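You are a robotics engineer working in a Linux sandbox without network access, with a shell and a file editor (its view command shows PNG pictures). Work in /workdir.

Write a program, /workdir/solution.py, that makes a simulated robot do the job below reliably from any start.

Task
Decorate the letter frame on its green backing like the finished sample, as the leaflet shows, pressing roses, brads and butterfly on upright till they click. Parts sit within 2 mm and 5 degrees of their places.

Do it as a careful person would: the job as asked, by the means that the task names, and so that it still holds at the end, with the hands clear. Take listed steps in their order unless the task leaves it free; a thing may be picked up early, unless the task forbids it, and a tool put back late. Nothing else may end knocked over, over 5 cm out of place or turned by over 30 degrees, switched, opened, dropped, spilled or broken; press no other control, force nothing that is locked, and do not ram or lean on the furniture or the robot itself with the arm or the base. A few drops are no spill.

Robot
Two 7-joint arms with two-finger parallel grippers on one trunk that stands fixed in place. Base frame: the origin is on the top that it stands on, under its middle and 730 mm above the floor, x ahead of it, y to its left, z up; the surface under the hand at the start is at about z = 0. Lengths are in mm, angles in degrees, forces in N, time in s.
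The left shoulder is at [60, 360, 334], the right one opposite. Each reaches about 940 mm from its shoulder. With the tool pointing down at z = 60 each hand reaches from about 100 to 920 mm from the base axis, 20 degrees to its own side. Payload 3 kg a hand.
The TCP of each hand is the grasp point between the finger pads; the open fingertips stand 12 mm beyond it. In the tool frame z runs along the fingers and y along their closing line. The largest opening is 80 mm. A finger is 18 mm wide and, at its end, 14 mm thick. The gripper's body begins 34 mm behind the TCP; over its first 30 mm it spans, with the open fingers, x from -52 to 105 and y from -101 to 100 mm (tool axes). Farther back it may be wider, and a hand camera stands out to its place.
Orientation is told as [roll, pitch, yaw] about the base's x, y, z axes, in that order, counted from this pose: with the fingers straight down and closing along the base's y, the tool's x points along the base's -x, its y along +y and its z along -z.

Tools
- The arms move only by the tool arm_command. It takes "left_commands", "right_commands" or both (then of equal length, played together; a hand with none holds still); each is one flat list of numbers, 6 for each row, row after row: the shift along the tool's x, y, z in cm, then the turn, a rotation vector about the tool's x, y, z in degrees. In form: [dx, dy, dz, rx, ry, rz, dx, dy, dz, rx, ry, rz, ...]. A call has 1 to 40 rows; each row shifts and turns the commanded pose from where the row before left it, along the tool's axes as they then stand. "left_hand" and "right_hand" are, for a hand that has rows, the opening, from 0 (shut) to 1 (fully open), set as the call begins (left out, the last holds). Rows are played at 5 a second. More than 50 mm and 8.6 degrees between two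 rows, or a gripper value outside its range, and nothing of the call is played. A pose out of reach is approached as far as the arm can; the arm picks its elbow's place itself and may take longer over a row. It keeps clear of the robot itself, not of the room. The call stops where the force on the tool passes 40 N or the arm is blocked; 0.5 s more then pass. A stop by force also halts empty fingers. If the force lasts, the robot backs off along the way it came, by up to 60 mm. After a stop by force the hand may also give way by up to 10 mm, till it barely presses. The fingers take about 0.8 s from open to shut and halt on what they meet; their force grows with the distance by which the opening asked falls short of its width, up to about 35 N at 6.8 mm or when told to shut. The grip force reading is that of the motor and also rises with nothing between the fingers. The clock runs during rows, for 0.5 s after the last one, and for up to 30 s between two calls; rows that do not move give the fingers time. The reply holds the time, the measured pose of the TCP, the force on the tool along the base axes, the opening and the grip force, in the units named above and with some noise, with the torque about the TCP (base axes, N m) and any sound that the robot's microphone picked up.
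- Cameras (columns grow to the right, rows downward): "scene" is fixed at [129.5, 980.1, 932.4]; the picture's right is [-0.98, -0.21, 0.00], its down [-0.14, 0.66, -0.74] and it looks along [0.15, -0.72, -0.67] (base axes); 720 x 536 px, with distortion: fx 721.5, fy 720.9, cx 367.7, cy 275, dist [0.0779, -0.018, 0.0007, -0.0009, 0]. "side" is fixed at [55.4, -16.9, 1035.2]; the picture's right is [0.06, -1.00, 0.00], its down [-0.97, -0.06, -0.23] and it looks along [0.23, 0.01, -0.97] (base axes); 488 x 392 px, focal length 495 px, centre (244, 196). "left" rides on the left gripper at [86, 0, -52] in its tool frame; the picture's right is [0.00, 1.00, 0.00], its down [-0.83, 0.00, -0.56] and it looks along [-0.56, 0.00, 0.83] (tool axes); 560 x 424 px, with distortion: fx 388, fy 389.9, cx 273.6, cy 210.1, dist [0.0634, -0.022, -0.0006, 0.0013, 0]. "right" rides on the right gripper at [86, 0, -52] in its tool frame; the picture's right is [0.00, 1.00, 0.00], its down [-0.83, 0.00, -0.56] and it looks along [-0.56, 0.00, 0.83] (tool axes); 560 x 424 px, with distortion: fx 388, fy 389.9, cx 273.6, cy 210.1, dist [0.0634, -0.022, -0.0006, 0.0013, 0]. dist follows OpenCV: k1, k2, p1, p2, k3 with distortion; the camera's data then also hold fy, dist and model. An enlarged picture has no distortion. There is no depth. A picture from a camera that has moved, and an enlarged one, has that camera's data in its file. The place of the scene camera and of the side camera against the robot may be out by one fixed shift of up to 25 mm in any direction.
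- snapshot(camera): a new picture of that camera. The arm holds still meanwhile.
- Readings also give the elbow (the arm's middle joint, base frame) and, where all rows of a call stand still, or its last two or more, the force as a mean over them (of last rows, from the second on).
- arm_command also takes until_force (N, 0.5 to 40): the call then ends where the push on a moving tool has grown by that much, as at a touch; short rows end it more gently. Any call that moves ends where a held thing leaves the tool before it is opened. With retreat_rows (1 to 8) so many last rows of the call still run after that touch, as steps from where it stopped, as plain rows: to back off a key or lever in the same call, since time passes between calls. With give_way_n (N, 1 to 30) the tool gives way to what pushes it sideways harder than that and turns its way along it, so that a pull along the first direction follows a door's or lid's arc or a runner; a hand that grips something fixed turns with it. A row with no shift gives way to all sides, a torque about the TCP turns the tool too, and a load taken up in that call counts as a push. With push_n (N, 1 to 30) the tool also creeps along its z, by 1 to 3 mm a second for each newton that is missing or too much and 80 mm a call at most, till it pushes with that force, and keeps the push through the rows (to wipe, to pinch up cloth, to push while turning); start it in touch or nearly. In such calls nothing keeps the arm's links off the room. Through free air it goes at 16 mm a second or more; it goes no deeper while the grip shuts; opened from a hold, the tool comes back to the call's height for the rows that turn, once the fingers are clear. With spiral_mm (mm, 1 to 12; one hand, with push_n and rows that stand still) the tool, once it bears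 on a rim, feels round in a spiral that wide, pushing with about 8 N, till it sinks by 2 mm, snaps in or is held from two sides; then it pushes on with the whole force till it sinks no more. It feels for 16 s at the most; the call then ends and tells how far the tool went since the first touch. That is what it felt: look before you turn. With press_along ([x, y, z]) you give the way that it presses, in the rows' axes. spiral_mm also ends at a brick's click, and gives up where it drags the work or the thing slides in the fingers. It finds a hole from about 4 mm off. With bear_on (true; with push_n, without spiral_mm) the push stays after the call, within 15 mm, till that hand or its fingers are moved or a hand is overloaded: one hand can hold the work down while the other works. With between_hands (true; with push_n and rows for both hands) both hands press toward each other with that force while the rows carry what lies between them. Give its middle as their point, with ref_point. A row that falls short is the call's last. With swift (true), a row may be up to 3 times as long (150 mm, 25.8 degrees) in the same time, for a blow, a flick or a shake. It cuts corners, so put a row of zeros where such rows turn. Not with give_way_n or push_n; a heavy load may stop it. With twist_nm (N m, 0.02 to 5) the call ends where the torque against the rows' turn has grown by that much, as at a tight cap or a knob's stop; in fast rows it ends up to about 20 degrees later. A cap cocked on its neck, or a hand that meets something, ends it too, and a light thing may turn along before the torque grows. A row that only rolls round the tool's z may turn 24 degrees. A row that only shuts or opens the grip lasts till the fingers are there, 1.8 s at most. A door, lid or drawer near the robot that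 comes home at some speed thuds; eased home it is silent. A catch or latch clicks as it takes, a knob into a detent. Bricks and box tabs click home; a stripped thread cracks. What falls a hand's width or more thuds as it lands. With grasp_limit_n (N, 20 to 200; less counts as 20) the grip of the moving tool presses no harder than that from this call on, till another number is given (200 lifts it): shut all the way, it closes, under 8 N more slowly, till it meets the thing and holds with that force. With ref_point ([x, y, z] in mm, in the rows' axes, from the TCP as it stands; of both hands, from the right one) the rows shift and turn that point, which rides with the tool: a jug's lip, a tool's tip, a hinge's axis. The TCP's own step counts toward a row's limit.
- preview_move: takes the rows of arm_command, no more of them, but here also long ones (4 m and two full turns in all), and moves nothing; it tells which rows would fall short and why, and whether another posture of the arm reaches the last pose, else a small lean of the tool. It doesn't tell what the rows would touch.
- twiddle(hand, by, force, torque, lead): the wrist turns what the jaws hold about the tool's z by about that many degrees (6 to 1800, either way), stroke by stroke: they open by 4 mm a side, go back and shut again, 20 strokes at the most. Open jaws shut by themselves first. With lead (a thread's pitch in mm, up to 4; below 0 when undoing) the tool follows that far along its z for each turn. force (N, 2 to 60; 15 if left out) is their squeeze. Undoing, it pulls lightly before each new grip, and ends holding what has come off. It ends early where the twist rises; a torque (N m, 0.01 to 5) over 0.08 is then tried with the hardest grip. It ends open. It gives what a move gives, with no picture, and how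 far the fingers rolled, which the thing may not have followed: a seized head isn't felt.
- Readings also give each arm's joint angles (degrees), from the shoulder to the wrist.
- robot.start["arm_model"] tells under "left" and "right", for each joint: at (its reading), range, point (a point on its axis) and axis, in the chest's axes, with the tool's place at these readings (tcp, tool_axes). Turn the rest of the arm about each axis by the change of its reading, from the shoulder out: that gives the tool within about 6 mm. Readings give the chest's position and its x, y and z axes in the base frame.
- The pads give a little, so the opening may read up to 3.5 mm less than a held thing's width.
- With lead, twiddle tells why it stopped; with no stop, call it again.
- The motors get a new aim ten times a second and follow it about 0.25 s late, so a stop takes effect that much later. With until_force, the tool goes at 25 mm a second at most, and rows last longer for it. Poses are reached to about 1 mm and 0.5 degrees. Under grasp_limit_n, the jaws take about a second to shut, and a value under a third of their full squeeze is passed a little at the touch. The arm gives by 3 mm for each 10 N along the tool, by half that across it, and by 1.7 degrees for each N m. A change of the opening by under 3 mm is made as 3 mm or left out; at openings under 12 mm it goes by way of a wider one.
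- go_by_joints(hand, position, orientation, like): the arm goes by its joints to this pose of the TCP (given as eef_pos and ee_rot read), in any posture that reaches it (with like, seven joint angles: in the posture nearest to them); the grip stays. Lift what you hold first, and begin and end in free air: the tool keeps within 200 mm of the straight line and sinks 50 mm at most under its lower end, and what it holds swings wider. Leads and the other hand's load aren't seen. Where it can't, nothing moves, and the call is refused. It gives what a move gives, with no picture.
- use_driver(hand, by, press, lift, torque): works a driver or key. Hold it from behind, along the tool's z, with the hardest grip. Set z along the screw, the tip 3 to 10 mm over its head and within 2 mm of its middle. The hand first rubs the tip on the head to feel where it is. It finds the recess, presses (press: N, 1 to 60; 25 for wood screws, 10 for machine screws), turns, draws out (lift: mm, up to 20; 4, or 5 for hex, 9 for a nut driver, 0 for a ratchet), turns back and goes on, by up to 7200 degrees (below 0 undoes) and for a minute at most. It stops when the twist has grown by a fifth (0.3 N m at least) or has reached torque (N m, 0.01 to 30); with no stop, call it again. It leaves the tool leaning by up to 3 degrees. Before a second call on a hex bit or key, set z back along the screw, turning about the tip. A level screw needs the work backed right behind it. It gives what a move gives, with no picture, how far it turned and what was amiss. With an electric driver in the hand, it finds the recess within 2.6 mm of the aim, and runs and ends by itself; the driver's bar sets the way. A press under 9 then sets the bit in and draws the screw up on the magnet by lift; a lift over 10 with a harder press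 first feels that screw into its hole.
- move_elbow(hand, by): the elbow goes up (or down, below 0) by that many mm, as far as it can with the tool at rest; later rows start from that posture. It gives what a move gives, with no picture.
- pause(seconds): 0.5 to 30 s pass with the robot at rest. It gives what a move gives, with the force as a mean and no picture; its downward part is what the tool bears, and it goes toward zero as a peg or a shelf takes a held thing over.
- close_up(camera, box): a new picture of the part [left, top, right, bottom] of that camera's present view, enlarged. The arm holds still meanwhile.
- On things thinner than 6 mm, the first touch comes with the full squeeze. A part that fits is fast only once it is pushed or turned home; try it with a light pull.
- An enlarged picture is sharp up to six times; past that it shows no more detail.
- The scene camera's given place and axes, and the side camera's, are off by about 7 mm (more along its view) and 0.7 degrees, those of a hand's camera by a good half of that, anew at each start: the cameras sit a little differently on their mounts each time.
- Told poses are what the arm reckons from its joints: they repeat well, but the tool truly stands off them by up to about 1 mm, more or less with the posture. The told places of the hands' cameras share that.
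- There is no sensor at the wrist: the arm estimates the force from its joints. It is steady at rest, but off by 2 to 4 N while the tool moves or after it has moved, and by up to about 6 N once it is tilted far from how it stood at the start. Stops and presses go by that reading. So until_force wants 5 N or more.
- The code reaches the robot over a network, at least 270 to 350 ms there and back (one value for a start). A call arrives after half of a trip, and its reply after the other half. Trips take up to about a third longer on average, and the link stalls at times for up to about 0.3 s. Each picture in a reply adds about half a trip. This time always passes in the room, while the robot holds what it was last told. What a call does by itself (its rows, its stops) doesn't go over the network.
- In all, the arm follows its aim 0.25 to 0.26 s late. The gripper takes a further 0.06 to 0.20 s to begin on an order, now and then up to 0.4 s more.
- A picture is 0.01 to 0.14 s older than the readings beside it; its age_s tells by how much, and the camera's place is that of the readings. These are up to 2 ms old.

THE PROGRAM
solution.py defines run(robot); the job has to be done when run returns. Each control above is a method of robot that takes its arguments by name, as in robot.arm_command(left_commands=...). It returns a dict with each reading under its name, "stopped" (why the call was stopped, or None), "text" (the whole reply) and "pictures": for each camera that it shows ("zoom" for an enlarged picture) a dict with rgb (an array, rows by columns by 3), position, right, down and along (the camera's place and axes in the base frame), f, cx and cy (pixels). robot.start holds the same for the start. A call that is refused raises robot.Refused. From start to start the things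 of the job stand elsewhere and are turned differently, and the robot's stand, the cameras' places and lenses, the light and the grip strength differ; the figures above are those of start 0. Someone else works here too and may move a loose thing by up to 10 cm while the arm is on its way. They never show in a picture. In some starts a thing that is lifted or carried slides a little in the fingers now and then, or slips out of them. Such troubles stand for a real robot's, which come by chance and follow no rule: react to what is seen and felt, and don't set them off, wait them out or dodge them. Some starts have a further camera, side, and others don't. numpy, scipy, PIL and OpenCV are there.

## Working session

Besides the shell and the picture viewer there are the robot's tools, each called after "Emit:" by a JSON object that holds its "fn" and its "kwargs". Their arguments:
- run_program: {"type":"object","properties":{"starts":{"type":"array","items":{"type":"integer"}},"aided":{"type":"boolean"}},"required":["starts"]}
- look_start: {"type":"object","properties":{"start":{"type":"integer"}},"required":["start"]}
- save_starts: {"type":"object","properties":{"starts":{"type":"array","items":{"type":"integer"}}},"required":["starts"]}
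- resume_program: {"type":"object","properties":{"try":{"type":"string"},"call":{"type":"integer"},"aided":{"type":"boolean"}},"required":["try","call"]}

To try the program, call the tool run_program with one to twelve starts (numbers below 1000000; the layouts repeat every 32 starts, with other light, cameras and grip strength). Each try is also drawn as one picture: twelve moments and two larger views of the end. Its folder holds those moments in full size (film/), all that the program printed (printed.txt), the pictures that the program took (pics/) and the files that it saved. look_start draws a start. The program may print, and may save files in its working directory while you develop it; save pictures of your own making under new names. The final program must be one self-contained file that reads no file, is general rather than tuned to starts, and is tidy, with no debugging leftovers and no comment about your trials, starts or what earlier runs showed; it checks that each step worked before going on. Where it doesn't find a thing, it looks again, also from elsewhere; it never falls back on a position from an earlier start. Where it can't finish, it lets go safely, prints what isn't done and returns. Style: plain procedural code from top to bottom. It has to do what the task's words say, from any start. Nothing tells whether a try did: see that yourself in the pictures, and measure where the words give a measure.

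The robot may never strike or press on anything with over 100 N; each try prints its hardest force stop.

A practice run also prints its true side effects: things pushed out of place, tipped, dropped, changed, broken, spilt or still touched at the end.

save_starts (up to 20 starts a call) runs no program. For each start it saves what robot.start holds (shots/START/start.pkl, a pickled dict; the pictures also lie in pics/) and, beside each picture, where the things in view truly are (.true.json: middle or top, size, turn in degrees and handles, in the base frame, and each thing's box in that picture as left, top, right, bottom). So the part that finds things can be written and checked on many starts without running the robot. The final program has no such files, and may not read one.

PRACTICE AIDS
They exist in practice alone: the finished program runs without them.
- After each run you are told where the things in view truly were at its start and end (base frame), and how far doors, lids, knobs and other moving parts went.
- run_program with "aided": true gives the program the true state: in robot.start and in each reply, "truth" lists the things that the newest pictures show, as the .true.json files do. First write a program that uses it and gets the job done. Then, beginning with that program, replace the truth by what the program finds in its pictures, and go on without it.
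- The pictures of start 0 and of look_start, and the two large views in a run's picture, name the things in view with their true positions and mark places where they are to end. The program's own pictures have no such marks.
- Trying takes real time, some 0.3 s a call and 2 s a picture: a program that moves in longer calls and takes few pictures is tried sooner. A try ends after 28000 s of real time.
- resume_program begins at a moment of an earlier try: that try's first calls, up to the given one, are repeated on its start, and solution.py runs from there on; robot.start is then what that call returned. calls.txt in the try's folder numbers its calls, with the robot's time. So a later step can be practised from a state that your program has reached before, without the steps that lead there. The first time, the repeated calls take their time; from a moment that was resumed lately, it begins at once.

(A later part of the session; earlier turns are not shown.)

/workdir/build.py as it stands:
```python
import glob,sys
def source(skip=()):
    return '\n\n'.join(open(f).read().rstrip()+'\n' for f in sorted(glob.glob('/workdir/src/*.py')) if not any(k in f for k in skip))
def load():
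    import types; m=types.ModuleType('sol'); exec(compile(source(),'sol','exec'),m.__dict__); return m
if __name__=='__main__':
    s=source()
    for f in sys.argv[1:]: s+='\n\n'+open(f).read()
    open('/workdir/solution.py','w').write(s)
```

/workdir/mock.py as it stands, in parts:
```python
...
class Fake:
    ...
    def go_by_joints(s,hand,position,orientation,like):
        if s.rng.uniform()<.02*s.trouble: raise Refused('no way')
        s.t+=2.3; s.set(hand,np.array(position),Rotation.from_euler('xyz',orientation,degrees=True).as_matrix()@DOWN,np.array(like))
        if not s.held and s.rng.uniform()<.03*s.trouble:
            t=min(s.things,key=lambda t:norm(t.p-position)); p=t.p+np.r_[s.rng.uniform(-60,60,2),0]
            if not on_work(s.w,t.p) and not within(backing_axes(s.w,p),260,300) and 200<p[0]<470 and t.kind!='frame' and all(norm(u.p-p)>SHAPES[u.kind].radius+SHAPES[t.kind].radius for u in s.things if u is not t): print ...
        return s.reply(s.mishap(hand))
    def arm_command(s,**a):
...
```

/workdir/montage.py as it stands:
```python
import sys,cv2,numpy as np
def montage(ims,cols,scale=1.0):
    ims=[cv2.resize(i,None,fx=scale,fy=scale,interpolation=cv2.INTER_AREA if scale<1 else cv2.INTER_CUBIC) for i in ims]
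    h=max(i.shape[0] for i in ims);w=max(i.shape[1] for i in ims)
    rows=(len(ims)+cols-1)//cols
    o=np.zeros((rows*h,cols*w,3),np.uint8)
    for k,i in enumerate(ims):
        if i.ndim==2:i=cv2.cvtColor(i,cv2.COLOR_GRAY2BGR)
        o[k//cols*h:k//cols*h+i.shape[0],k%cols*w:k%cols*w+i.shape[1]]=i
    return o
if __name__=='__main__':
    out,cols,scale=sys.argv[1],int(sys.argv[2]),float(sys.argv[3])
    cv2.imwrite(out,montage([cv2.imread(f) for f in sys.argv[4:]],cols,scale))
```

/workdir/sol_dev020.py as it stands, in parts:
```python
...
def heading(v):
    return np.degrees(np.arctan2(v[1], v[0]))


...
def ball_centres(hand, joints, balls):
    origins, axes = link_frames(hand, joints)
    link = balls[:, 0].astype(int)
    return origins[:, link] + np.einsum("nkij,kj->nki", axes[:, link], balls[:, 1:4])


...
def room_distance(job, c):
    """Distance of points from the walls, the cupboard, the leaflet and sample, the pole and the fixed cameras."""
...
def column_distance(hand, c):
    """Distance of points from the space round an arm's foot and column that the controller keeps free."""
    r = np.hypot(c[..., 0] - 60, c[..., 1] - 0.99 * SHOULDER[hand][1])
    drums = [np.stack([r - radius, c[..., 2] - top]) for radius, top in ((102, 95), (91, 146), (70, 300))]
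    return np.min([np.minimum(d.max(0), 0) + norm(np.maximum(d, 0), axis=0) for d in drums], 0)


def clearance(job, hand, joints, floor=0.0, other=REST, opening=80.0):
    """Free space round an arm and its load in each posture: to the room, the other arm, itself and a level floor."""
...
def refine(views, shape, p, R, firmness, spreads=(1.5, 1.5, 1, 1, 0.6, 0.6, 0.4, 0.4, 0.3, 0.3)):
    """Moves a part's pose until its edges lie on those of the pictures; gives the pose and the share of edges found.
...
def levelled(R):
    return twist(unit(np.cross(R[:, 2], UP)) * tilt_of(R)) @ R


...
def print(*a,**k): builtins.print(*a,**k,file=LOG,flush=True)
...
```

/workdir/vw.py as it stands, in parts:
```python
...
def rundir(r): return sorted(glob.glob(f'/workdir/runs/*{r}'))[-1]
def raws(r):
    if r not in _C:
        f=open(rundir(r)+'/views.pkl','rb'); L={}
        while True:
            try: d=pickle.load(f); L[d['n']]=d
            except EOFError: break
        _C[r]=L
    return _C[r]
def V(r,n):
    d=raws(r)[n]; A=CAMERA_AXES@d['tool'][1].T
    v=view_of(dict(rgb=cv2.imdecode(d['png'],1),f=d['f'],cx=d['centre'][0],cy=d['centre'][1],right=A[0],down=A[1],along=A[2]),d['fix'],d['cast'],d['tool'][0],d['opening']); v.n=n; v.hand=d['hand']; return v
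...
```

Emit:
{"fn": "resume_program", "kwargs": {"try": "020_start82", "call": 220}}

```text
start 82: the program ran to its end; ended at 685 s after 255 calls; force stops 0; side effects: lf leaves1 broken; lf leaves1 is still touched; picture: runs/023_start82/film.png
truly, at the start (base frame, mm): crackled frame middle [370.0, 250.0, 17.0], turned -90.0 degrees; dotted letter middle [154.0, 55.0, 10.0], turned 107.0 degrees; curled swirl middle [405.0, -274.0, 11.0], turned -121.0 degrees; long swirl middle [421.0, -360.0, 9.0], turned -11.0 degrees; leaf collar middle [385.0, -171.0, 10.0], turned 176.0 degrees; leaf collar middle [311.0, -257.0, 10.0], turned -65.0 degrees; cream frame rose middle [172.0, -229.0, 16.0], turned 158.0 degrees; pink frame rose middle [208.0, -174.0, 16.0], turned 175.0 degrees; teal frame rose middle [480.0, -127.0, 15.0], turned -41.0 degrees; teal frame rose middle [190.0, -319.0, 15.0], turned -19.0 degrees; teal frame rose middle [214.0, -96.0, 15.0], turned -179.0 degrees; bronze butterfly middle [216.0, 303.0, 13.0], turned -76.0 degrees; brass letter brad middle [199.0, -49.0, 12.0], turned -39.0 degrees; steel letter brad middle [452.0, 123.0, 12.0], turned -110.0 degrees; steel letter brad middle [155.0, 280.0, 6.0], turned -149.0 degrees; pearl brad middle [229.0, 234.0, 14.0], turned 159.0 degrees
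truly, at the end (base frame, mm): crackled frame middle [351.0, -4.0, 25.0], turned -90.0 degrees; dotted letter middle [354.0, -5.0, 21.0], turned -90.0 degrees; curled swirl middle [421.0, 58.0, 27.0], turned -90.0 degrees; long swirl middle [291.0, -67.0, 27.0], turned -89.0 degrees; leaf collar middle [385.0, -171.0, 10.0], turned 176.0 degrees; leaf collar middle [311.0, -256.0, 10.0], turned -64.0 degrees; cream frame rose middle [172.0, -229.0, 16.0], turned 158.0 degrees; pink frame rose middle [208.0, -174.0, 16.0], turned 175.0 degrees; teal frame rose middle [480.0, -127.0, 15.0], turned -41.0 degrees; teal frame rose middle [190.0, -319.0, 15.0], turned -19.0 degrees; teal frame rose middle [214.0, -96.0, 15.0], turned -179.0 degrees; bronze butterfly middle [433.0, -4.0, 29.0], turned -90.0 degrees; brass letter brad middle [199.0, -49.0, 12.0], turned -39.0 degrees; steel letter brad middle [452.0, 123.0, 12.0], turned -110.0 degrees; steel letter brad middle [155.0, 280.0, 6.0], turned -149.0 degrees; pearl brad middle [229.0, 234.0, 14.0], turned 159.0 degrees
air 47:47.1/0.1 46:46.0/0.0 45.2:45.0/0.1 44.6:45.0/0.0 44.6:45.0/0.0 44.6:45.0/0.0 44:43.9/0.1 43.5:43.9/0.0 43:43.0/0.0 42.5:42.0/0.1 42.5:42.0/0.0 42:42.0/0.0 41.5:42.0/0.1
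57.5 > 47.6 {} 46.4/3.0 46.1/2.7 46.1/1.5 46.1/2.4 47.5/1.3 47.7/0.6 46.4/2.8 46.1/2.1
57.5 > 47.1 {} 47.5/0.7 47.5/0.1 47.5/0.0 47.5/0.0 47.5/0.1 47.5/0.1 47.5/0.0 47.5/0.1 47.5/0.1 47.5/0.0 47.5/0.0 47.5/0.1 47.5/0.1 47.5/0.1 47.5/0.1
51 > 47.1 {} 47.5/0.0 47.5/0.0 47.5/0.0 47.5/0.1 47.5/0.0 47.5/0.1 47.5/0.0 47.5/0.0 47.5/0.0 47.5/0.0 47.5/0.1 47.5/0.0 47.5/0.0 47.5/0.0 47.5/0.0
51 > 46.6 {} 46.5/0.3 46.7/0.5 46.8/0.2 46.8/0.0 46.8/0.1 46.8/0.0 46.8/0.1 46.8/0.1 46.8/0.0 46.8/0.0 46.8/0.0 46.8/0.1 46.8/0.1 46.8/0.1 46.8/0.1
57.5 > 46.6 {} 46.8/0.1 46.8/0.0 46.8/0.2 46.8/0.1 46.8/0.1 46.8/0.0 46.8/0.1 46.8/0.0 46.8/0.1 46.8/0.1 46.8/0.0 46.8/0.1 46.8/0.2 46.8/0.1 46.8/0.0
50 > 46.1 {} 46.0/0.8 46.1/0.4 46.4/0.2 46.1/0.2 46.1/0.1 46.1/0.1 46.1/0.1 46.1/0.0 46.1/0.0 46.1/0.0 46.1/0.0 46.1/0.1 46.1/0.0 46.1/0.1 46.1/0.1
50 > 45.5 {} 45.4/0.8 45.6/0.5 45.8/0.2 45.8/0.3 45.9/0.4 43.8/2.1 45.9/0.4 45.8/0.1C 45.8/0.0 45.8/0.1 45.8/0.1 45.8/0.0 45.8/0.2 45.8/0.0 45.8/0.2
50 > 44.5 {} 42.9/2.5 43.2/2.5 44.3/1.2 44.6/0.9 42.9/2.2 43.0/2.7 43.0/2.0 44.3/0.8 44.5/1.2 43.0/2.5 43.0/2.2 44.3/0.8 44.6/1.1 43.2/2.5 43.0/2.7
```

```bash
cd /workdir; cat > solution.py <<'E'
import numpy as np
def run(robot):
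    def c(n,o=None,z=0,x=0,**k):
        if o is not None: k['left_hand']=o/80
        r=robot.arm_command(left_commands=[x/n,0,z/n,0,0,0]*n,**k)
        t=''.join('C' if 'heard' in l else 'S' for l in r['text'].split('\n') if 'heard' in l or 'stopped' in l)
        return f"{r['left_opening']}/{r['left_finger_force']}"+t
    def where():
        r=robot.snapshot(camera='left'); T=r['truth']
        T=T['things'] if isinstance(T,dict) and 'things' in T else T
        out=[t for t in (T.values() if isinstance(T,dict) else T) if 'collar' in str(t)]
        return [ [round(v,1) for v in t['middle']] for t in out if abs(t['middle'][1]+255)<20] if out and isinstance(out[0],dict) and 'middle' in out[0] else str(out)[:200]
    c(1,57.5,grasp_limit_n=25)
    for o in (50,49.5,49,48.6,48.6,48.3,48.3,48,48,48,47.6,47.6):
        a=c(1,o+5); b=c(1,o); d=c(3,None,-0.8); w=where(); e=c(3,None,0.8)
        print(o,a,b,d,w,e)
    c(1,57)
    c(4,None,-3)
    print('air',' '.join(f'{o}:'+c(1,o) for o in (53.3,48.3,53.7,48.7,53.5,48.5,54.2,48.2,52.8,47.8,52.6,47.6)))
    c(1,57,grasp_limit_n=200)
    print('air',' '.join(f'{o}:'+c(1,o) for o in (53.3,48.3,53.7,48.7,53.5,48.5,54.2,48.2,52.8,47.8,52.6,47.6)))
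E
```

```text
(no output)
```

Emit:
{"fn": "resume_program", "kwargs": {"try": "020_start82", "call": 220, "aided": true}}

```text
start 82: the program ran to its end; ended at 453 s after 88 calls; force stops 0; side effects: none; picture: runs/024_start82/film.png
truly, at the start (base frame, mm): crackled frame middle [370.0, 250.0, 17.0], turned -90.0 degrees; dotted letter middle [154.0, 55.0, 10.0], turned 107.0 degrees; curled swirl middle [405.0, -274.0, 11.0], turned -121.0 degrees; long swirl middle [421.0, -360.0, 9.0], turned -11.0 degrees; leaf collar middle [385.0, -171.0, 10.0], turned 176.0 degrees; leaf collar middle [311.0, -257.0, 10.0], turned -65.0 degrees; cream frame rose middle [172.0, -229.0, 16.0], turned 158.0 degrees; pink frame rose middle [208.0, -174.0, 16.0], turned 175.0 degrees; teal frame rose middle [480.0, -127.0, 15.0], turned -41.0 degrees; teal frame rose middle [190.0, -319.0, 15.0], turned -19.0 degrees; teal frame rose middle [214.0, -96.0, 15.0], turned -179.0 degrees; bronze butterfly middle [216.0, 303.0, 13.0], turned -76.0 degrees; brass letter brad middle [199.0, -49.0, 12.0], turned -39.0 degrees; steel letter brad middle [452.0, 123.0, 12.0], turned -110.0 degrees; steel letter brad middle [155.0, 280.0, 6.0], turned -149.0 degrees; pearl brad middle [229.0, 234.0, 14.0], turned 159.0 degrees
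truly, at the end (base frame, mm): crackled frame middle [351.0, -4.0, 25.0], turned -90.0 degrees; dotted letter middle [354.0, -5.0, 21.0], turned -90.0 degrees; curled swirl middle [421.0, 58.0, 27.0], turned -90.0 degrees; long swirl middle [291.0, -67.0, 27.0], turned -89.0 degrees; leaf collar middle [385.0, -171.0, 10.0], turned 176.0 degrees; leaf collar middle [311.0, -257.0, 10.0], turned -65.0 degrees; cream frame rose middle [172.0, -229.0, 16.0], turned 158.0 degrees; pink frame rose middle [208.0, -174.0, 16.0], turned 175.0 degrees; teal frame rose middle [480.0, -127.0, 15.0], turned -41.0 degrees; teal frame rose middle [190.0, -319.0, 15.0], turned -19.0 degrees; teal frame rose middle [214.0, -96.0, 15.0], turned -179.0 degrees; bronze butterfly middle [433.0, -4.0, 29.0], turned -90.0 degrees; brass letter brad middle [199.0, -49.0, 12.0], turned -39.0 degrees; steel letter brad middle [452.0, 123.0, 12.0], turned -110.0 degrees; steel letter brad middle [155.0, 280.0, 6.0], turned -149.0 degrees; pearl brad middle [229.0, 234.0, 14.0], turned 159.0 degrees
.0/0.0 49.0/0.0 [{'name': 'leaf collar', 'centre': [385.0, -171.0, 10.0], 'size': [49.0, 51.0, 8.0], 'yaw': 176.0, 'tilt': 0, 'foot_top_z': [6.0, 14.0]}, {'name': 'leaf collar', 'centre': [311.0, -257.0, 10.0], 'size 49.0/0.0
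48.6 54.0/0.0 49.0/0.2 49.0/0.0 [{'name': 'leaf collar', 'centre': [385.0, -171.0, 10.0], 'size': [49.0, 51.0, 8.0], 'yaw': 176.0, 'tilt': 0, 'foot_top_z': [6.0, 14.0]}, {'name': 'leaf collar', 'centre': [311.0, -257.0, 10.0], 'size 49.0/0.0
48.3 53.0/0.1 48.2/0.8 48.2/0.9 [{'name': 'leaf collar', 'centre': [385.0, -171.0, 10.0], 'size': [49.0, 51.0, 8.0], 'yaw': 176.0, 'tilt': 0, 'foot_top_z': [6.0, 14.0]}, {'name': 'leaf collar', 'centre': [312.0, -257.0, 18.0], 'size 48.2/0.0
48.3 53.2/0.1 48.4/0.6 48.4/0.1 [{'name': 'leaf collar', 'centre': [385.0, -171.0, 10.0], 'size': [49.0, 51.0, 8.0], 'yaw': 176.0, 'tilt': 0, 'foot_top_z': [6.0, 14.0]}, {'name': 'leaf collar', 'centre': [311.0, -257.0, 18.0], 'size 48.4/0.2
48 53.4/0.0 47.7/0.7 47.7/0.8 [{'name': 'leaf collar', 'centre': [385.0, -171.0, 10.0], 'size': [49.0, 51.0, 8.0], 'yaw': 176.0, 'tilt': 0, 'foot_top_z': [6.0, 14.0]}, {'name': 'leaf collar', 'centre': [311.0, -257.0, 18.0], 'size 47.7/1.1
48 52.6/0.0 47.8/0.5 47.8/0.6 [{'name': 'leaf collar', 'centre': [385.0, -171.0, 10.0], 'size': [49.0, 51.0, 8.0], 'yaw': 176.0, 'tilt': 0, 'foot_top_z': [6.0, 14.0]}, {'name': 'leaf collar', 'centre': [311.0, -257.0, 18.0], 'size 47.8/0.4
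48 52.9/0.1 48.1/1.1 48.1/0.4 [{'name': 'leaf collar', 'centre': [385.0, -171.0, 10.0], 'size': [49.0, 51.0, 8.0], 'yaw': 176.0, 'tilt': 0, 'foot_top_z': [6.0, 14.0]}, {'name': 'leaf collar', 'centre': [311.0, -257.0, 18.0], 'size 48.1/1.3
47.6 52.1/0.1 47.5/1.0 47.5/1.0 [{'name': 'leaf collar', 'centre': [385.0, -171.0, 10.0], 'size': [49.0, 51.0, 8.0], 'yaw': 176.0, 'tilt': 0, 'foot_top_z': [6.0, 14.0]}, {'name': 'leaf collar', 'centre': [311.0, -257.0, 18.0], 'size 47.5/1.0
47.6 52.4/0.1 47.7/0.8 47.6/0.7 [{'name': 'leaf collar', 'centre': [385.0, -171.0, 10.0], 'size': [49.0, 51.0, 8.0], 'yaw': 176.0, 'tilt': 0, 'foot_top_z': [6.0, 14.0]}, {'name': 'leaf collar', 'centre': [312.0, -257.0, 18.0], 'size 47.6/0.7
air 53.3:53.6/0.1 48.3:48.6/0.1 53.7:53.6/0.1 48.7:48.6/0.2 53.5:53.6/0.1 48.5:48.6/0.0 54.2:54.6/0.1 48.2:48.6/0.0 52.8:52.6/0.1 47.8:47.6/0.0 52.6:52.6/0.0 47.6:47.6/0.0
air 53.3:53.6/0.1 48.3:48.6/0.1 53.7:53.6/0.1 48.7:48.6/0.1 53.5:53.6/0.1 48.5:48.6/0.0 54.2:54.6/0.1 48.2:48.6/0.0 52.8:52.6/0.0 47.8:47.6/0.0 52.6:52.6/0.0 47.6:47.6/0.0
```

```bash
cd /workdir
cat > /tmp/a.py <<'E'
import sys; sys.path.insert(0,'/workdir')
from vw import *
def squashed(shape,axis,f):
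    M=np.eye(3)-(1-f)*np.outer(axis,axis)
    return SimpleNamespace(**{**vars(shape),'cloud':shape.cloud@M,'top':np.c_[shape.top[:,:3]@M,shape.top[:,3:]]})
for r,n in (('020_start71',206),('020_start71',211),('020_start81',213),('020_start81',221),('020_start70',None),('020_start101',None),('020_start74',None),('020_start82',None)):
    if n is None:
        import re
        n=int(re.findall(r'hold (\d+) cream',open(rundir(r)+'/log.txt').read())[-2])
    v=V(r,n); k,p,R=[q for q in raws(r)[n-1]['parts'] if q[0]=='cream rose'][0]
    print(r,n,v.opening,end=' ')
    for f in (0.72,0.76,0.8,0.84,0.88,0.92,0.96,1):
        sh=squashed(SHAPES[k],R.T@v.tool[1][:,1],f)
        q,Q,s=refine([v],sh,p,levelled(R),[1,1,1,1.5,1.5,0.05])
        print(f'{f}:{s:.2f}({heading(Q[:,0])-heading(R[:,0]):.1f})',end=' ')
    print()
E
python3 /tmp/a.py
```

```text
020_start71 206 28.7 0.72:0.50(0.4) 0.76:0.60(0.7) 0.8:0.70(0.0) 0.84:0.63(-0.5) 0.88:0.53(-1.1) 0.92:0.49(-0.7) 0.96:0.49(-1.3) 1:0.47(-1.2) 
020_start71 211 28.6 0.72:0.56(0.4) 0.76:0.64(0.1) 0.8:0.71(-0.4) 0.84:0.64(-1.0) 0.88:0.52(-1.6) 0.92:0.46(1.3) 0.96:0.44(3.3) 1:0.45(5.0) 
020_start81 213 31.2 0.72:0.40(1.6) 0.76:0.44(-3.6) 0.8:0.48(-2.6) 0.84:0.59(-0.3) 0.88:0.60(0.2) 0.92:0.56(1.6) 0.96:0.48(3.1) 1:0.42(2.8) 
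020_start81 221 34.5 0.72:0.31(5.0) 0.76:0.35(3.3) 0.8:0.36(3.5) 0.84:0.38(1.8) 0.88:0.45(1.6) 0.92:0.50(2.5) 0.96:0.57(2.2) 1:0.60(0.9) 
020_start70 219 31.3 0.72:0.42(-2.6) 0.76:0.47(-2.7) 0.8:0.46(-1.3) 0.84:0.51(-0.8) 0.88:0.57(-0.2) 0.92:0.59(-0.0) 0.96:0.54(0.1) 1:0.48(-0.3) 
020_start101 207 30.9 0.72:0.50(1.2) 0.76:0.57(0.6) 0.8:0.64(0.6) 0.84:0.72(0.1) 0.88:0.74(-0.5) 0.92:0.63(-1.5) 0.96:0.57(-2.1) 1:0.53(-2.5) 
020_start74 199 31.1 0.72:0.47(-6.7) 0.76:0.54(-5.0) 0.8:0.65(-3.5) 0.84:0.71(-2.5) 0.88:0.79(-1.2) 0.92:0.77(-0.4) 0.96:0.68(0.3) 1:0.61(0.9) 
020_start82 191 30.6 0.72:0.41(1.9) 0.76:0.43(-0.7) 0.8:0.53(0.2) 0.84:0.63(0.0) 0.88:0.59(-0.5) 0.92:0.54(-1.3) 0.96:0.48(-2.4) 1:0.43(-3.9) 
```

```bash
cd /workdir; cat src/10_arm.py | sed -n 60,183p; grep CAL runs/020_start77/log.txt
```

```text
JOINT_LOW = np.array([-164.0, -99, -164, 6, -125, -12, -209])
JOINT_HIGH = np.array([164.0, 99, 164, 169, 125, 179, 119])
REST = np.array([0.0, -42, 0, 115, 0, 107, 0])

# Balls that cover an arm: link, centre in that link's axes, radius. Link 7 is the tool.
ARM_BALLS = np.array(
    [(1, 0, 0, z, 62) for z in (-65, 0, 65)]
    + [(2, 0, 0, z, 60) for z in (-230, -170, -110)] + [(2, 35, 35, -55, 58)]
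    + [(3, 0, 0, z, 60) for z in (-52, 0, 52)] + [(3, -45, 45, 30, 58)]
    + [(4, 0, 0, -285, 60), (4, 0, 15, -225, 58), (4, 0, 60, -165, 40), (4, 0, 80, -115, 32),
       (4, 0, 80, -65, 38), (4, 0, 65, 0, 54), (4, 0, 0, 0, 54)]
    + [(6, 0, 0, z, 47) for z in (-35, 5, 45, 70)] + [(6, 38, 38, 80, 26), (6, 50, 50, 80, 22)], float)
TOOL_BALLS = np.array(
    [(7, 0, y, z, 25) for y in (-80, -48, -16, 16, 48, 80) for z in (-58, -98)]
    + [(7, -36, 0, -58, 21), (7, 55, 0, -74, 12), (7, 87, 0, -54, 20)], float)
NO_LOAD = np.zeros((0, 5))
FINGERTIP = 12.0


def link_frames(hand, joints):
    """Origins and axes of the seven links and the tool for each row of joint readings."""
    s = MIRROR[hand]
    q = np.atleast_2d(joints) * [s, 1, s, -1, s, -1, s] + [0, 0, 0, 0, 0, 180, 45 * s]
    p, R = np.tile(SHOULDER[hand], (len(q), 1)), np.tile(np.eye(3), (len(q), 1, 1))
    origins, axes = [], []
    for i, (a, d, alpha) in enumerate(LINKS):
        p = p + R[:, :, 0] * a
        R = R @ turn(0, alpha) @ turn(2, q[:, i])
        p = p + R[:, :, 2] * d
        origins.append(p)
        axes.append(R)
    origins.append(p + R[:, :, 2] * 207)
    axes.append(R @ turn(2, 180 - 45 * s))
    return np.stack(origins, 1), np.stack(axes, 1)


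def postures(hand, p, R, step=6.0):
    """All joint readings that put the tool at this pose, the last joint taken in steps."""
    s = MIRROR[hand]
    q7 = np.arange(-162, 163, step)
    R6 = R @ turn(2, 45 * s - 180 - q7) @ turn(0, -90)
    v = SHOULDER[hand] - (p - 207 * R[:, 2] - 88 * R6[:, :, 0])
    upper, fore = np.hypot(316, 82.5), np.hypot(384, 82.5)
    bend = (upper ** 2 + fore ** 2 - (v * v).sum(1)) / (2 * upper * fore)
    q4 = np.arccos(np.clip(bend, -1, 1)) - np.arctan(82.5 / 316) - np.arctan(82.5 / 384) - np.pi
    across = np.sign(82.5 - 82.5 * np.cos(q4) - 316 * np.sin(q4))
    v6 = np.einsum("nij,ni->nj", R6, v)
    along = (82.5 * np.sin(q4) - 316 * np.cos(q4) - 384) / np.hypot(v6[:, 0], v6[:, 1])
    ok = (abs(bend) < 1) & (abs(along) < 1)
    q4, q7, R6, v, v6, across, along = (a[ok] for a in (np.degrees(q4), q7, R6, v, v6, across, along))
    found = []
    for wrist in (1, -1):
        q6 = np.degrees(np.arctan2(v6[:, 0], v6[:, 1]) + wrist * np.arccos(along))
        R5 = R6 @ turn(2, -q6) @ turn(0, -90)
        v5 = np.einsum("nij,ni->jn", R5, v)
        q5 = -np.degrees(np.arctan2(v5[1] * across, v5[0] * across))
        R3 = R5 @ turn(2, -q5) @ turn(0, 90) @ turn(2, -q4) @ turn(0, -90)
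        for e in (1, -1):
            q1 = np.degrees(np.arctan2(e * R3[:, 1, 2], e * R3[:, 0, 2]))
            q2 = e * np.degrees(np.arccos(np.clip(R3[:, 2, 2], -1, 1)))
            q3 = np.degrees(np.arctan2(e * R3[:, 2, 1], -e * R3[:, 2, 0]))
            found.append(np.c_[s * q1, q2, s * q3, -q4, s * q5, wrap(180 - q6), s * q7 - 45])
    J = np.concatenate(found)
    return J[((J > JOINT_LOW + 1) & (J < JOINT_HIGH - 1)).all(1)]


def ball_centres(hand, joints, balls):
    origins, axes = link_frames(hand, joints)
    link = balls[:, 0].astype(int)
    return origins[:, link] + np.einsum("nkij,kj->nki", axes[:, link], balls[:, 1:4])


def box_distance(c, low, high):
    return norm(np.maximum(np.maximum(np.subtract(low, c), c - high), 0), axis=-1)


def room_distance(job, c):
    """Distance of points from the walls, the cupboard, the leaflet and sample, the pole and the fixed cameras."""
    x, y, z = c[..., 0], c[..., 1], c[..., 2]
    middle = job.backing.p[1]
    display = np.maximum.reduce([(520 + 0.5 * z - x) / 1.118, z - 272, y - middle - 370])
    rise = np.maximum(z - 120, 0)
    pole = np.hypot(x + 0.09 * rise, y) - 22 - 0.2 * rise
    foot = np.minimum(box_distance(c, (-125, -30, 85), (72, 30, 122)), np.maximum(np.hypot(x, y) - 47, z - 90))
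    chair = np.maximum(x + 170, z - 260)
    cameras = [norm(c - place, axis=-1) - 60 for place in job.fixed_cameras]
    cupboard = np.hypot(np.maximum(495 - x, 0), np.maximum(825 - z, 0))
    bracket = np.maximum(0.63 * (750 - x) + 0.776 * (715 - z), 560 - x)
    return np.minimum.reduce([745 - x, y - middle + 625, display, pole, foot, chair, cupboard, bracket] + cameras)


def column_distance(hand, c):
    """Distance of points from the space round an arm's foot and column that the controller keeps free."""
    r = np.hypot(c[..., 0] - 60, c[..., 1] - 0.99 * SHOULDER[hand][1])
    drums = [np.stack([r - radius, c[..., 2] - top]) for radius, top in ((102, 95), (91, 146), (70, 300))]
    return np.min([np.minimum(d.max(0), 0) + norm(np.maximum(d, 0), axis=0) for d in drums], 0)


def clearance(job, hand, joints, floor=0.0, other=REST, opening=80.0):
    """Free space round an arm and its load in each posture: to the room, the other arm, itself and a level floor."""
    balls = np.r_[ARM_BALLS, TOOL_BALLS, [(7, 0, side * (opening / 2 + 6), 0, 13) for side in (-1, 0, 1)], job.load[hand]]
    link, radius = balls[:, 0], balls[:, 4]
    c = ball_centres(hand, joints, balls)
    fixed = np.minimum.reduce([room_distance(job, c), column_distance(OTHER[hand], c), c[..., 2] - floor])
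    fixed[:, link >= 4] = np.minimum(fixed[:, link >= 4], column_distance(hand, c[:, link >= 4]))
    gaps = [(fixed - radius).min(1)]
    far = np.r_[ARM_BALLS, TOOL_BALLS]
    wrist, inner = (link >= 6) | (link == 4) & (balls[:, 3] > -100), link <= 2
    for a, ra, b, rb in [(c[:, wrist], radius[wrist], c[:, inner], radius[inner]),
                         (c, radius + 30, ball_centres(OTHER[hand], other, far), far[:, 4])]:
        squared = (a * a).sum(2)[:, :, None] + (b * b).sum(2)[:, None] - 2 * a @ b.transpose(0, 2, 1)
        gaps.append((np.sqrt(np.maximum(squared, 0)) - ra[:, None] - rb).min((1, 2)))
    return np.minimum.reduce(gaps)


def strain(hand, joints):
    """How awkward each posture is: near a joint's end, near a singularity, or with the elbow swung out."""
    origins, axes = link_frames(hand, joints)
    spin = axes[:, :7, :, 2]
    jacobian = np.concatenate([np.cross(spin, origins[:, 7:] - origins[:, :7]) / 300, spin], 2)
    weakest = np.linalg.svd(jacobian, compute_uv=False)[:, -1]
    room = np.minimum(joints - JOINT_LOW, JOINT_HIGH - joints) / [15, 12, 15, 9, 15, 12, 20]
    return (np.maximum(1 - room, 0) ** 2 @ [10, 10, 10, 4, 10, 10, 10] + 6 * np.maximum(1 - weakest / 0.2, 0) ** 2
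            + (joints[:, 2] / 110) ** 2 + (joints[:, 4] / 160) ** 2 + (joints[:, 0] / 130) ** 2)
CAL left [-0.35  1.01 -3.26 -0.27 -0.07  0.56] [0.   0.   0.14] [-0.03  0.02] [349.96 -54.85  14.  ]
CAL right [ 1.48 -3.72  0.77  0.18 -0.28 -0.33] [-0.64 -0.36 -0.01] [-0.08  0.06] [349.96 -54.85  14.  ]
```

```bash
cd /workdir; cat > /tmp/a.py <<'E'
import sys; sys.path.insert(0,'/workdir')
from vw import *
job=SimpleNamespace(backing=SimpleNamespace(p=np.array([350,-54.85,14])),fixed_cameras=[],load={'right':NO_LOAD,'left':NO_LOAD})
J=np.array([[-75,48,96,161,-60,95,9.]])
c=ball_centres('right',J,ARM_BALLS)[0]
for b,q in zip(ARM_BALLS,c): print(b,q.round(),round(float(room_distance(job,q)-b[4])),round(float(column_distance('right',q)-b[4])))
print(clearance(job,'right',J))
E
python3 /tmp/a.py; ls runs/020_start77/film; grep -n "^77[5-9]" runs/020_start77/calls.txt
```

```text
[  1.   0.   0. -65.  62.] [  -3. -377.  334.] 105 -28
[ 1.  0.  0.  0. 62.] [  60. -360.  334.] 168 -28
[ 1.  0.  0. 65. 62.] [ 123. -343.  334.] 231 -28
[   2.    0.    0. -230.   60.] [  77. -422.  392.] 187 32
[   2.    0.    0. -170.   60.] [  88. -465.  432.] 155 78
[   2.    0.    0. -110.   60.] [ 100. -508.  472.] 112 132
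[  2.  35.  35. -55.  58.] [ 134. -514.  537.] 107 201
[  3.   0.   0. -52.  60.] [ 184. -528.  590.] 92 263
[ 3.  0.  0.  0. 60.] [ 199. -560.  552.] 60 247
[ 3.  0.  0. 52. 60.] [ 213. -592.  513.] 28 240
[  3. -45.  45.  30.  58.] [ 255. -540.  515.] 82 235
[   4.    0.    0. -285.   60.] [ 290. -476.  516.] 144 227
[   4.    0.   15. -225.   58.] [ 283. -426.  481.] 196 186
[   4.    0.   60. -165.   40.] [ 247. -367.  450.] 272 150
[   4.    0.   80. -115.   32.] [ 234. -323.  422.] 301 130
[  4.   0.  80. -65.  38.] [ 240. -284.  392.] 274 116
[ 4.  0. 65.  0. 54.] [ 263. -237.  350.] 247 119
[ 4.  0.  0.  0. 54.] [ 325. -253.  343.] 273 165
[  6.   0.   0. -35.  47.] [ 343. -166.  309.] 249 224
[ 6.  0.  0.  5. 47.] [ 333. -191.  280.] 245 202
[ 6.  0.  0. 45. 47.] [ 323. -217.  251.] 241 181
[ 6.  0.  0. 70. 47.] [ 317. -233.  232.] 239 165
[ 6. 38. 38. 80. 26.] [ 365. -258.  224.] 213 216
[ 6. 50. 50. 80. 22.] [ 380. -264.  224.] 203 233
[27.81]
00_0s.png
01_40s.png
02_74s.png
03_114s.png
04_161s.png
05_228s.png
06_353s.png
07_493s.png
08_639s.png
09_745s.png
10_871s.png
11_999s.png
775:775 970.8 s close_up
776:776 974.7 s arm_command
777:777 976.3 s arm_command
778:778 979.1 s go_by_joints
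779:779 980.9 s go_by_joints
```

Emit:
{"fn": "look_start", "kwargs": {"start": 77}}

```text
t: 0.0
left_eef_pos: [551.4, 97.0, 277.8]
left_ee_rot: [0.0, 0.0, 0.0]
left_wrist_force: [0.0, 0.0, 0.0]
left_ft_torque: [0.0, 0.0, 0.0]
left_opening: 79.9
left_finger_force: 0.1
left_joint angles: [23.8, 4.9, 4.5, 120.7, -0.5, 54.4, 28.5]
left_elbow: [157.0, 309.9, 642.0]
right_eef_pos: [462.7, -329.4, 266.4]
right_ee_rot: [0.2, 0.0, 0.1]
right_wrist_force: [0.0, 0.0, 0.0]
right_ft_torque: [0.0, 0.0, 0.0]
right_opening: 79.9
right_finger_force: 0.0
right_joint angles: [0.0, -20.1, 4.3, 150.4, 2.2, 49.6, 2.5]
right_elbow: [29.1, -353.9, 659.0]
chest position: [0.0, -0.0, 333.9]
chest axes: [[1.0, 0.0004, 0.0], [-0.0004, 1.0, 0.0], [0.0, 0.0, 1.0]]
pictures: runs/025_start77/pics/000_scene.png, runs/025_start77/pics/000_right.png, runs/025_start77/pics/000_left.png, runs/025_start77/pics/000_side.png
```

```bash
cd /workdir; python3 montage.py v/a.png 2 1 runs/020_start77/film/10_871s.png runs/025_start77/pics/000_side.png; python3 -c "
import json;d=json.load(open('runs/025_start77/pics/000_scene.json'));print({k:d[k] for k in d if k in ('position','along')})"
```

```text
{'position': [-133.1, 368.8, 867.2], 'along': [0.3853, -0.5251, -0.7588]}
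```

View /workdir/v/a.png

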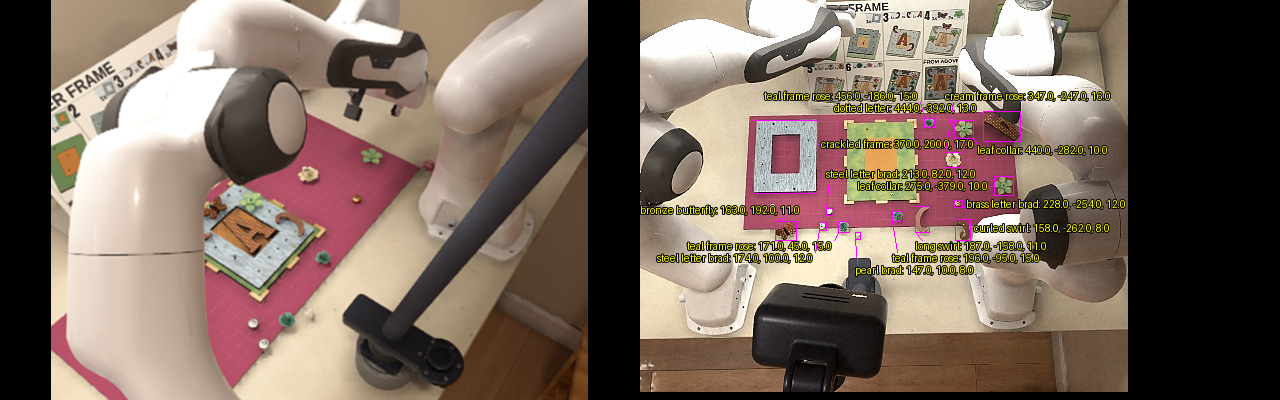

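```bash
cd /workdir; cat > /tmp/a.py <<'E'
import json,glob,cv2,numpy as np,sys
sys.path.insert(0,'/workdir')
from montage import montage
ims=[]
for d in sorted(glob.glob('shots/*'),key=lambda s:int(s.split('/')[1])):
    f=glob.glob(d+'/pics/*side.png')
    if not f: continue
    j=json.load(open(f[0][:-4]+'.json')); im=cv2.imread(f[0])
    P,A=np.array(j['position']),np.array([j['right'],j['down'],j['along']]); ff=j.get('f') or j['fx']
    X,Y=np.meshgrid(np.arange(800,-200,-4),np.arange(0,-1000,-4),indexing='ij')
    q=(np.stack([X,Y,0*X],-1)-P)@A.T; px=(q[...,:2]/q[...,2:]*ff+[j['cx'],j['cy']]).astype(np.float32)
    o=cv2.remap(im,px,None,cv2.INTER_LINEAR)
    for y in range(400,1000,100): cv2.line(o,(y//4,0),(y//4,10),(0,0,255)); 
    cv2.putText(o,d[6:],(2,20),0,.6,(0,255,255),2); ims.append(o)
cv2.imwrite('v/a.png',montage(ims[:15],5,1)); print(len(ims))
E
python3 /tmp/a.py
```

```text
36
```

View /workdir/v/a.png

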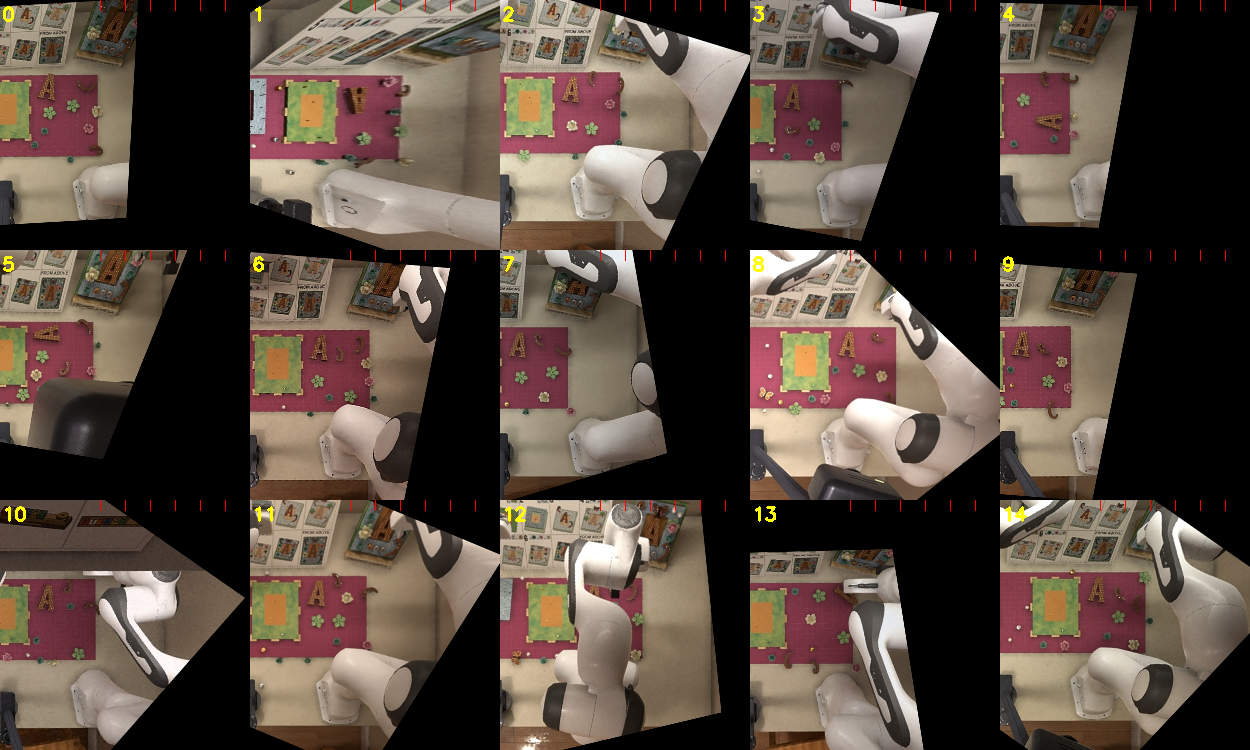

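```bash
cd /workdir; cat > solution.py <<'E'
import numpy as np
def run(robot):
    def show(r,t): print(t,r['right_eef_pos'],np.round(r['right_joint angles']).astype(int).tolist(),r['right_elbow'],r['stopped'])
    robot.go_by_joints(hand='right',position=[361.3,-412.5,242.4],orientation=[-41.1,57.7,-3.7],like=[-30,3,40,138,-30,102,4])
    r=robot.go_by_joints(hand='right',position=[285.4,-320.9,133.6],orientation=[0.1,43.4,70.2],like=[-75,48,96,161,-60,95,9]); show(r,'go')
    show(robot.arm_command(right_commands=[0]*6),'still')
    for i in range(3): show(robot.arm_command(right_commands=[0.9,0,2.0,0,0,0]),'down')
    for i in range(3): show(robot.arm_command(right_commands=[-0.9,0,-2.0,0,0,0]),'up')
    for like in ([-40,5,50,158,-20,60,0],[30,5,-30,150,20,60,0],[-60,30,70,150,-40,60,30]):
        r=robot.go_by_joints(hand='right',position=[330,-300,150],orientation=[0,0,20],like=like); show(r,'go')
        for i in range(2): show(robot.arm_command(right_commands=[0,0,3.0,0,0,0]),'down')
        show(robot.arm_command(right_commands=[0,0,-3.0,0,0,0]*2),'up')
E
```

```text
(no output)
```

Emit:
{"fn": "run_program", "kwargs": {"starts": [8]}}

```text
start 8: the program crashed; ended at 14 s after 10 calls; force stops 0; side effects: none; picture: runs/026_start8/film.png
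truly, at the start (base frame, mm): crackled frame middle [173.0, 158.0, 15.0], turned 95.0 degrees; dotted letter middle [418.0, -370.0, 13.0], turned -98.0 degrees; curled swirl middle [444.0, -489.0, 11.0], turned -42.0 degrees; long swirl middle [196.0, -532.0, 11.0], turned -89.0 degrees; leaf collar middle [316.0, -418.0, 10.0], turned -119.0 degrees; leaf collar middle [167.0, -164.0, 9.0], turned 70.0 degrees; cream frame rose middle [292.0, -501.0, 16.0], turned 35.0 degrees; pink frame rose middle [203.0, -280.0, 16.0], turned 160.0 degrees; teal frame rose middle [317.0, -321.0, 15.0], turned -89.0 degrees; teal frame rose middle [204.0, -228.0, 15.0], turned 2.0 degrees; teal frame rose middle [174.0, -470.0, 15.0], turned 86.0 degrees; bronze butterfly middle [223.0, -47.0, 13.0], turned -116.0 degrees; brass letter brad middle [191.0, -107.0, 12.0], turned 106.0 degrees; steel letter brad middle [293.0, -66.0, 12.0], turned -33.0 degrees; steel letter brad middle [234.0, 33.0, 12.0], turned -44.0 degrees; pearl brad middle [159.0, -44.0, 8.0], turned -3.0 degrees
truly, at the end (base frame, mm): crackled frame middle [173.0, 158.0, 15.0], turned 95.0 degrees; dotted letter middle [418.0, -370.0, 13.0], turned -98.0 degrees; curled swirl middle [444.0, -489.0, 11.0], turned -42.0 degrees; long swirl middle [196.0, -532.0, 11.0], turned -89.0 degrees; leaf collar middle [316.0, -418.0, 10.0], turned -119.0 degrees; leaf collar middle [167.0, -164.0, 9.0], turned 70.0 degrees; cream frame rose middle [292.0, -501.0, 16.0], turned 35.0 degrees; pink frame rose middle [203.0, -280.0, 16.0], turned 160.0 degrees; teal frame rose middle [317.0, -321.0, 15.0], turned -89.0 degrees; teal frame rose middle [204.0, -228.0, 15.0], turned 2.0 degrees; teal frame rose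 middle [174.0, -470.0, 15.0], turned 86.0 degrees; bronze butterfly middle [223.0, -47.0, 13.0], turned -116.0 degrees; brass letter brad middle [191.0, -107.0, 12.0], turned 106.0 degrees; steel letter brad middle [293.0, -66.0, 12.0], turned -33.0 degrees; steel letter brad middle [234.0, 33.0, 12.0], turned -44.0 degrees; pearl brad middle [159.0, -44.0, 8.0], turned -3.0 degrees
go [285.2, -320.9, 133.8] [-75, 46, 97, 161, -60, 94, 8] [196.2, -554.0, 559.0] None
still [285.4, -321.2, 133.8] [-75, 46, 97, 161, -60, 94, 8] [196.2, -554.0, 559.0] None
down [278.2, -339.2, 125.2] [-82, 38, 100, 164, -59, 86, 4] [168.1, -531.1, 591.0] None
down [271.7, -359.0, 117.4] [-92, 26, 108, 168, -56, 74, -3] [133.1, -476.0, 629.9] None
down [264.4, -378.1, 108.4] [-103, 19, 116, 171, -56, 67, -6] [116.0, -445.9, 644.0] None
up [271.4, -358.7, 116.6] [-100, 19, 117, 169, -51, 69, -6] [121.1, -440.0, 644.9] None
up [278.1, -339.9, 125.6] [-96, 19, 118, 166, -48, 71, -6] [125.1, -435.0, 645.1] None
up [285.2, -320.1, 133.7] [-94, 18, 120, 164, -43, 72, -7] [128.1, -421.0, 647.7] None
Traceback (most recent call last):
  File "solution.py", line 10, in run
    r=robot.go_by_joints(hand='right',position=[330,-300,150],orientation=[0,0,20],like=like); show(r,'go')
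Refused: it found no way there; nothing moved
```

```bash
cd /workdir; python3 - <<'E'
import json,glob,numpy as np
out=[]
for d in glob.glob('shots/*'):
    for c in ('scene','side'):
        for f in glob.glob(d+f'/pics/*{c}.json'):
            j=json.load(open(f)); P,A=np.array(j['position']),np.array([j['right'],j['down'],j['along']])
            q=A@(np.array([250,-690,550])-P); ff=j.get('f') or j['fx']
            px=q[:2]/q[2]*ff
            if q[2]>0 and abs(px[0])<j['cx']*.95 and abs(px[1])<j['cy']*.95: out.append((f,P.round(),px.round()))
for o in out: print(o)
print(json.load(open('runs/025_start77/pics/000_side.json'))['position'])
E
grep -n "hardest press" runs/020*/log.txt | cut -d: -f1 | uniq -c
```

```text
[-125.3, -54.4, 1379.0]
     12 runs/020_start77/log.txt
```

```bash
cd /workdir; cat > solution.py <<'E'
import numpy as np
def run(robot):
    def show(r,t): print(t,r['right_eef_pos'],np.round(r['right_joint angles']).astype(int).tolist(),r['right_elbow'],r['stopped'],[l for l in r['text'].split('\n') if 'leant' in l])
    robot.go_by_joints(hand='left',position=[341.2,360.2,608.2],orientation=[0,0,0],like=[0,-42,0,115,0,107,0])
    robot.go_by_joints(hand='right',position=[361.3,-412.5,242.4],orientation=[-41.1,57.7,-3.7],like=[-30,3,40,138,-30,102,4])
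    r=robot.go_by_joints(hand='right',position=[285.4,-320.9,133.6],orientation=[0.1,43.4,70.2],like=[-75,48,96,161,-60,95,9]); show(r,'go')
    show(robot.arm_command(right_commands=[0]*6),'still')
    robot.snapshot(camera='side')
    for i in range(2): show(robot.arm_command(right_commands=[0.9,0,2.0,0,0,0]),'down')
    robot.snapshot(camera='side')
    show(robot.arm_command(right_commands=[-0.9,0,-2.0,0,0,0]*3),'up')
    robot.go_by_joints(hand='right',position=[340,-360,500],orientation=[0,0,0],like=[0,-42,0,115,0,107,0])
    for o in ([0,45,-90],[0,-70,-90],[-70,0,-90]):
        try:
            r=robot.go_by_joints(hand='left',position=[330,50,450],orientation=o); print(o,r['left_ee_rot'])
            robot.snapshot(camera='left')
        except robot.Refused as e: print(e)
E
```

```text
(no output)
```

Emit:
{"fn": "run_program", "kwargs": {"starts": [77]}}

```text
start 77: the program ran to its end; ended at 28 s after 16 calls; force stops 0; side effects: none; picture: runs/027_start77/film.png
truly, at the start (base frame, mm): crackled frame middle [370.0, 200.0, 17.0], turned -90.0 degrees; dotted letter middle [444.0, -392.0, 13.0], turned 130.0 degrees; curled swirl middle [158.0, -262.0, 8.0], turned 100.0 degrees; long swirl middle [187.0, -158.0, 11.0], turned 88.0 degrees; leaf collar middle [275.0, -379.0, 10.0], turned -65.0 degrees; leaf collar middle [440.0, -282.0, 10.0], turned 16.0 degrees; cream frame rose middle [347.0, -247.0, 16.0], turned -155.0 degrees; pink frame rose middle [155.0, -425.0, 10.0], turned 18.0 degrees; teal frame rose middle [456.0, -186.0, 15.0], turned 53.0 degrees; teal frame rose middle [171.0, 45.0, 15.0], turned -43.0 degrees; teal frame rose middle [196.0, -95.0, 15.0], turned 167.0 degrees; bronze butterfly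 middle [163.0, 192.0, 11.0], turned -58.0 degrees; brass letter brad middle [228.0, -254.0, 12.0], turned 152.0 degrees; steel letter brad middle [213.0, 82.0, 12.0], turned 80.0 degrees; steel letter brad middle [174.0, 100.0, 12.0], turned -8.0 degrees; pearl brad middle [147.0, 10.0, 8.0], turned -119.0 degrees
truly, at the end (base frame, mm): crackled frame middle [370.0, 200.0, 17.0], turned -90.0 degrees; dotted letter middle [444.0, -392.0, 13.0], turned 130.0 degrees; curled swirl middle [158.0, -262.0, 8.0], turned 100.0 degrees; long swirl middle [187.0, -158.0, 11.0], turned 88.0 degrees; leaf collar middle [275.0, -379.0, 10.0], turned -65.0 degrees; leaf collar middle [440.0, -282.0, 10.0], turned 16.0 degrees; cream frame rose middle [347.0, -247.0, 16.0], turned -155.0 degrees; pink frame rose middle [155.0, -425.0, 10.0], turned 18.0 degrees; teal frame rose middle [456.0, -186.0, 15.0], turned 53.0 degrees; teal frame rose middle [171.0, 45.0, 15.0], turned -43.0 degrees; teal frame rose middle [196.0, -95.0, 15.0], turned 167.0 degrees; bronze butterfly middle [163.0, 192.0, 11.0], turned -58.0 degrees; brass letter brad middle [228.0, -254.0, 12.0], turned 152.0 degrees; steel letter brad middle [213.0, 82.0, 12.0], turned 80.0 degrees; steel letter brad middle [174.0, 100.0, 12.0], turned -8.0 degrees; pearl brad middle [147.0, 10.0, 8.0], turned -119.0 degrees
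go [285.2, -321.0, 133.5] [-75, 46, 97, 161, -60, 94, 8] [195.9, -554.0, 559.0] None []
still [285.3, -321.0, 133.5] [-75, 46, 97, 161, -60, 94, 8] [195.9, -554.0, 559.0] None []
down [278.0, -340.1, 125.3] [-82, 38, 100, 165, -59, 86, 4] [167.1, -532.0, 589.9] None []
down [271.3, -358.5, 116.6] [-92, 25, 108, 168, -56, 74, -3] [132.8, -476.1, 629.9] None []
up [292.5, -301.3, 142.0] [-81, 23, 109, 161, -45, 78, -3] [152.0, -446.2, 634.9] None []
[0, 45, -90] [-0.3, 45.0, -90.4]
[0, -70, -90] [0.3, -70.3, -90.3]
[-70, 0, -90] [-70.2, 0.1, -90.0]
```

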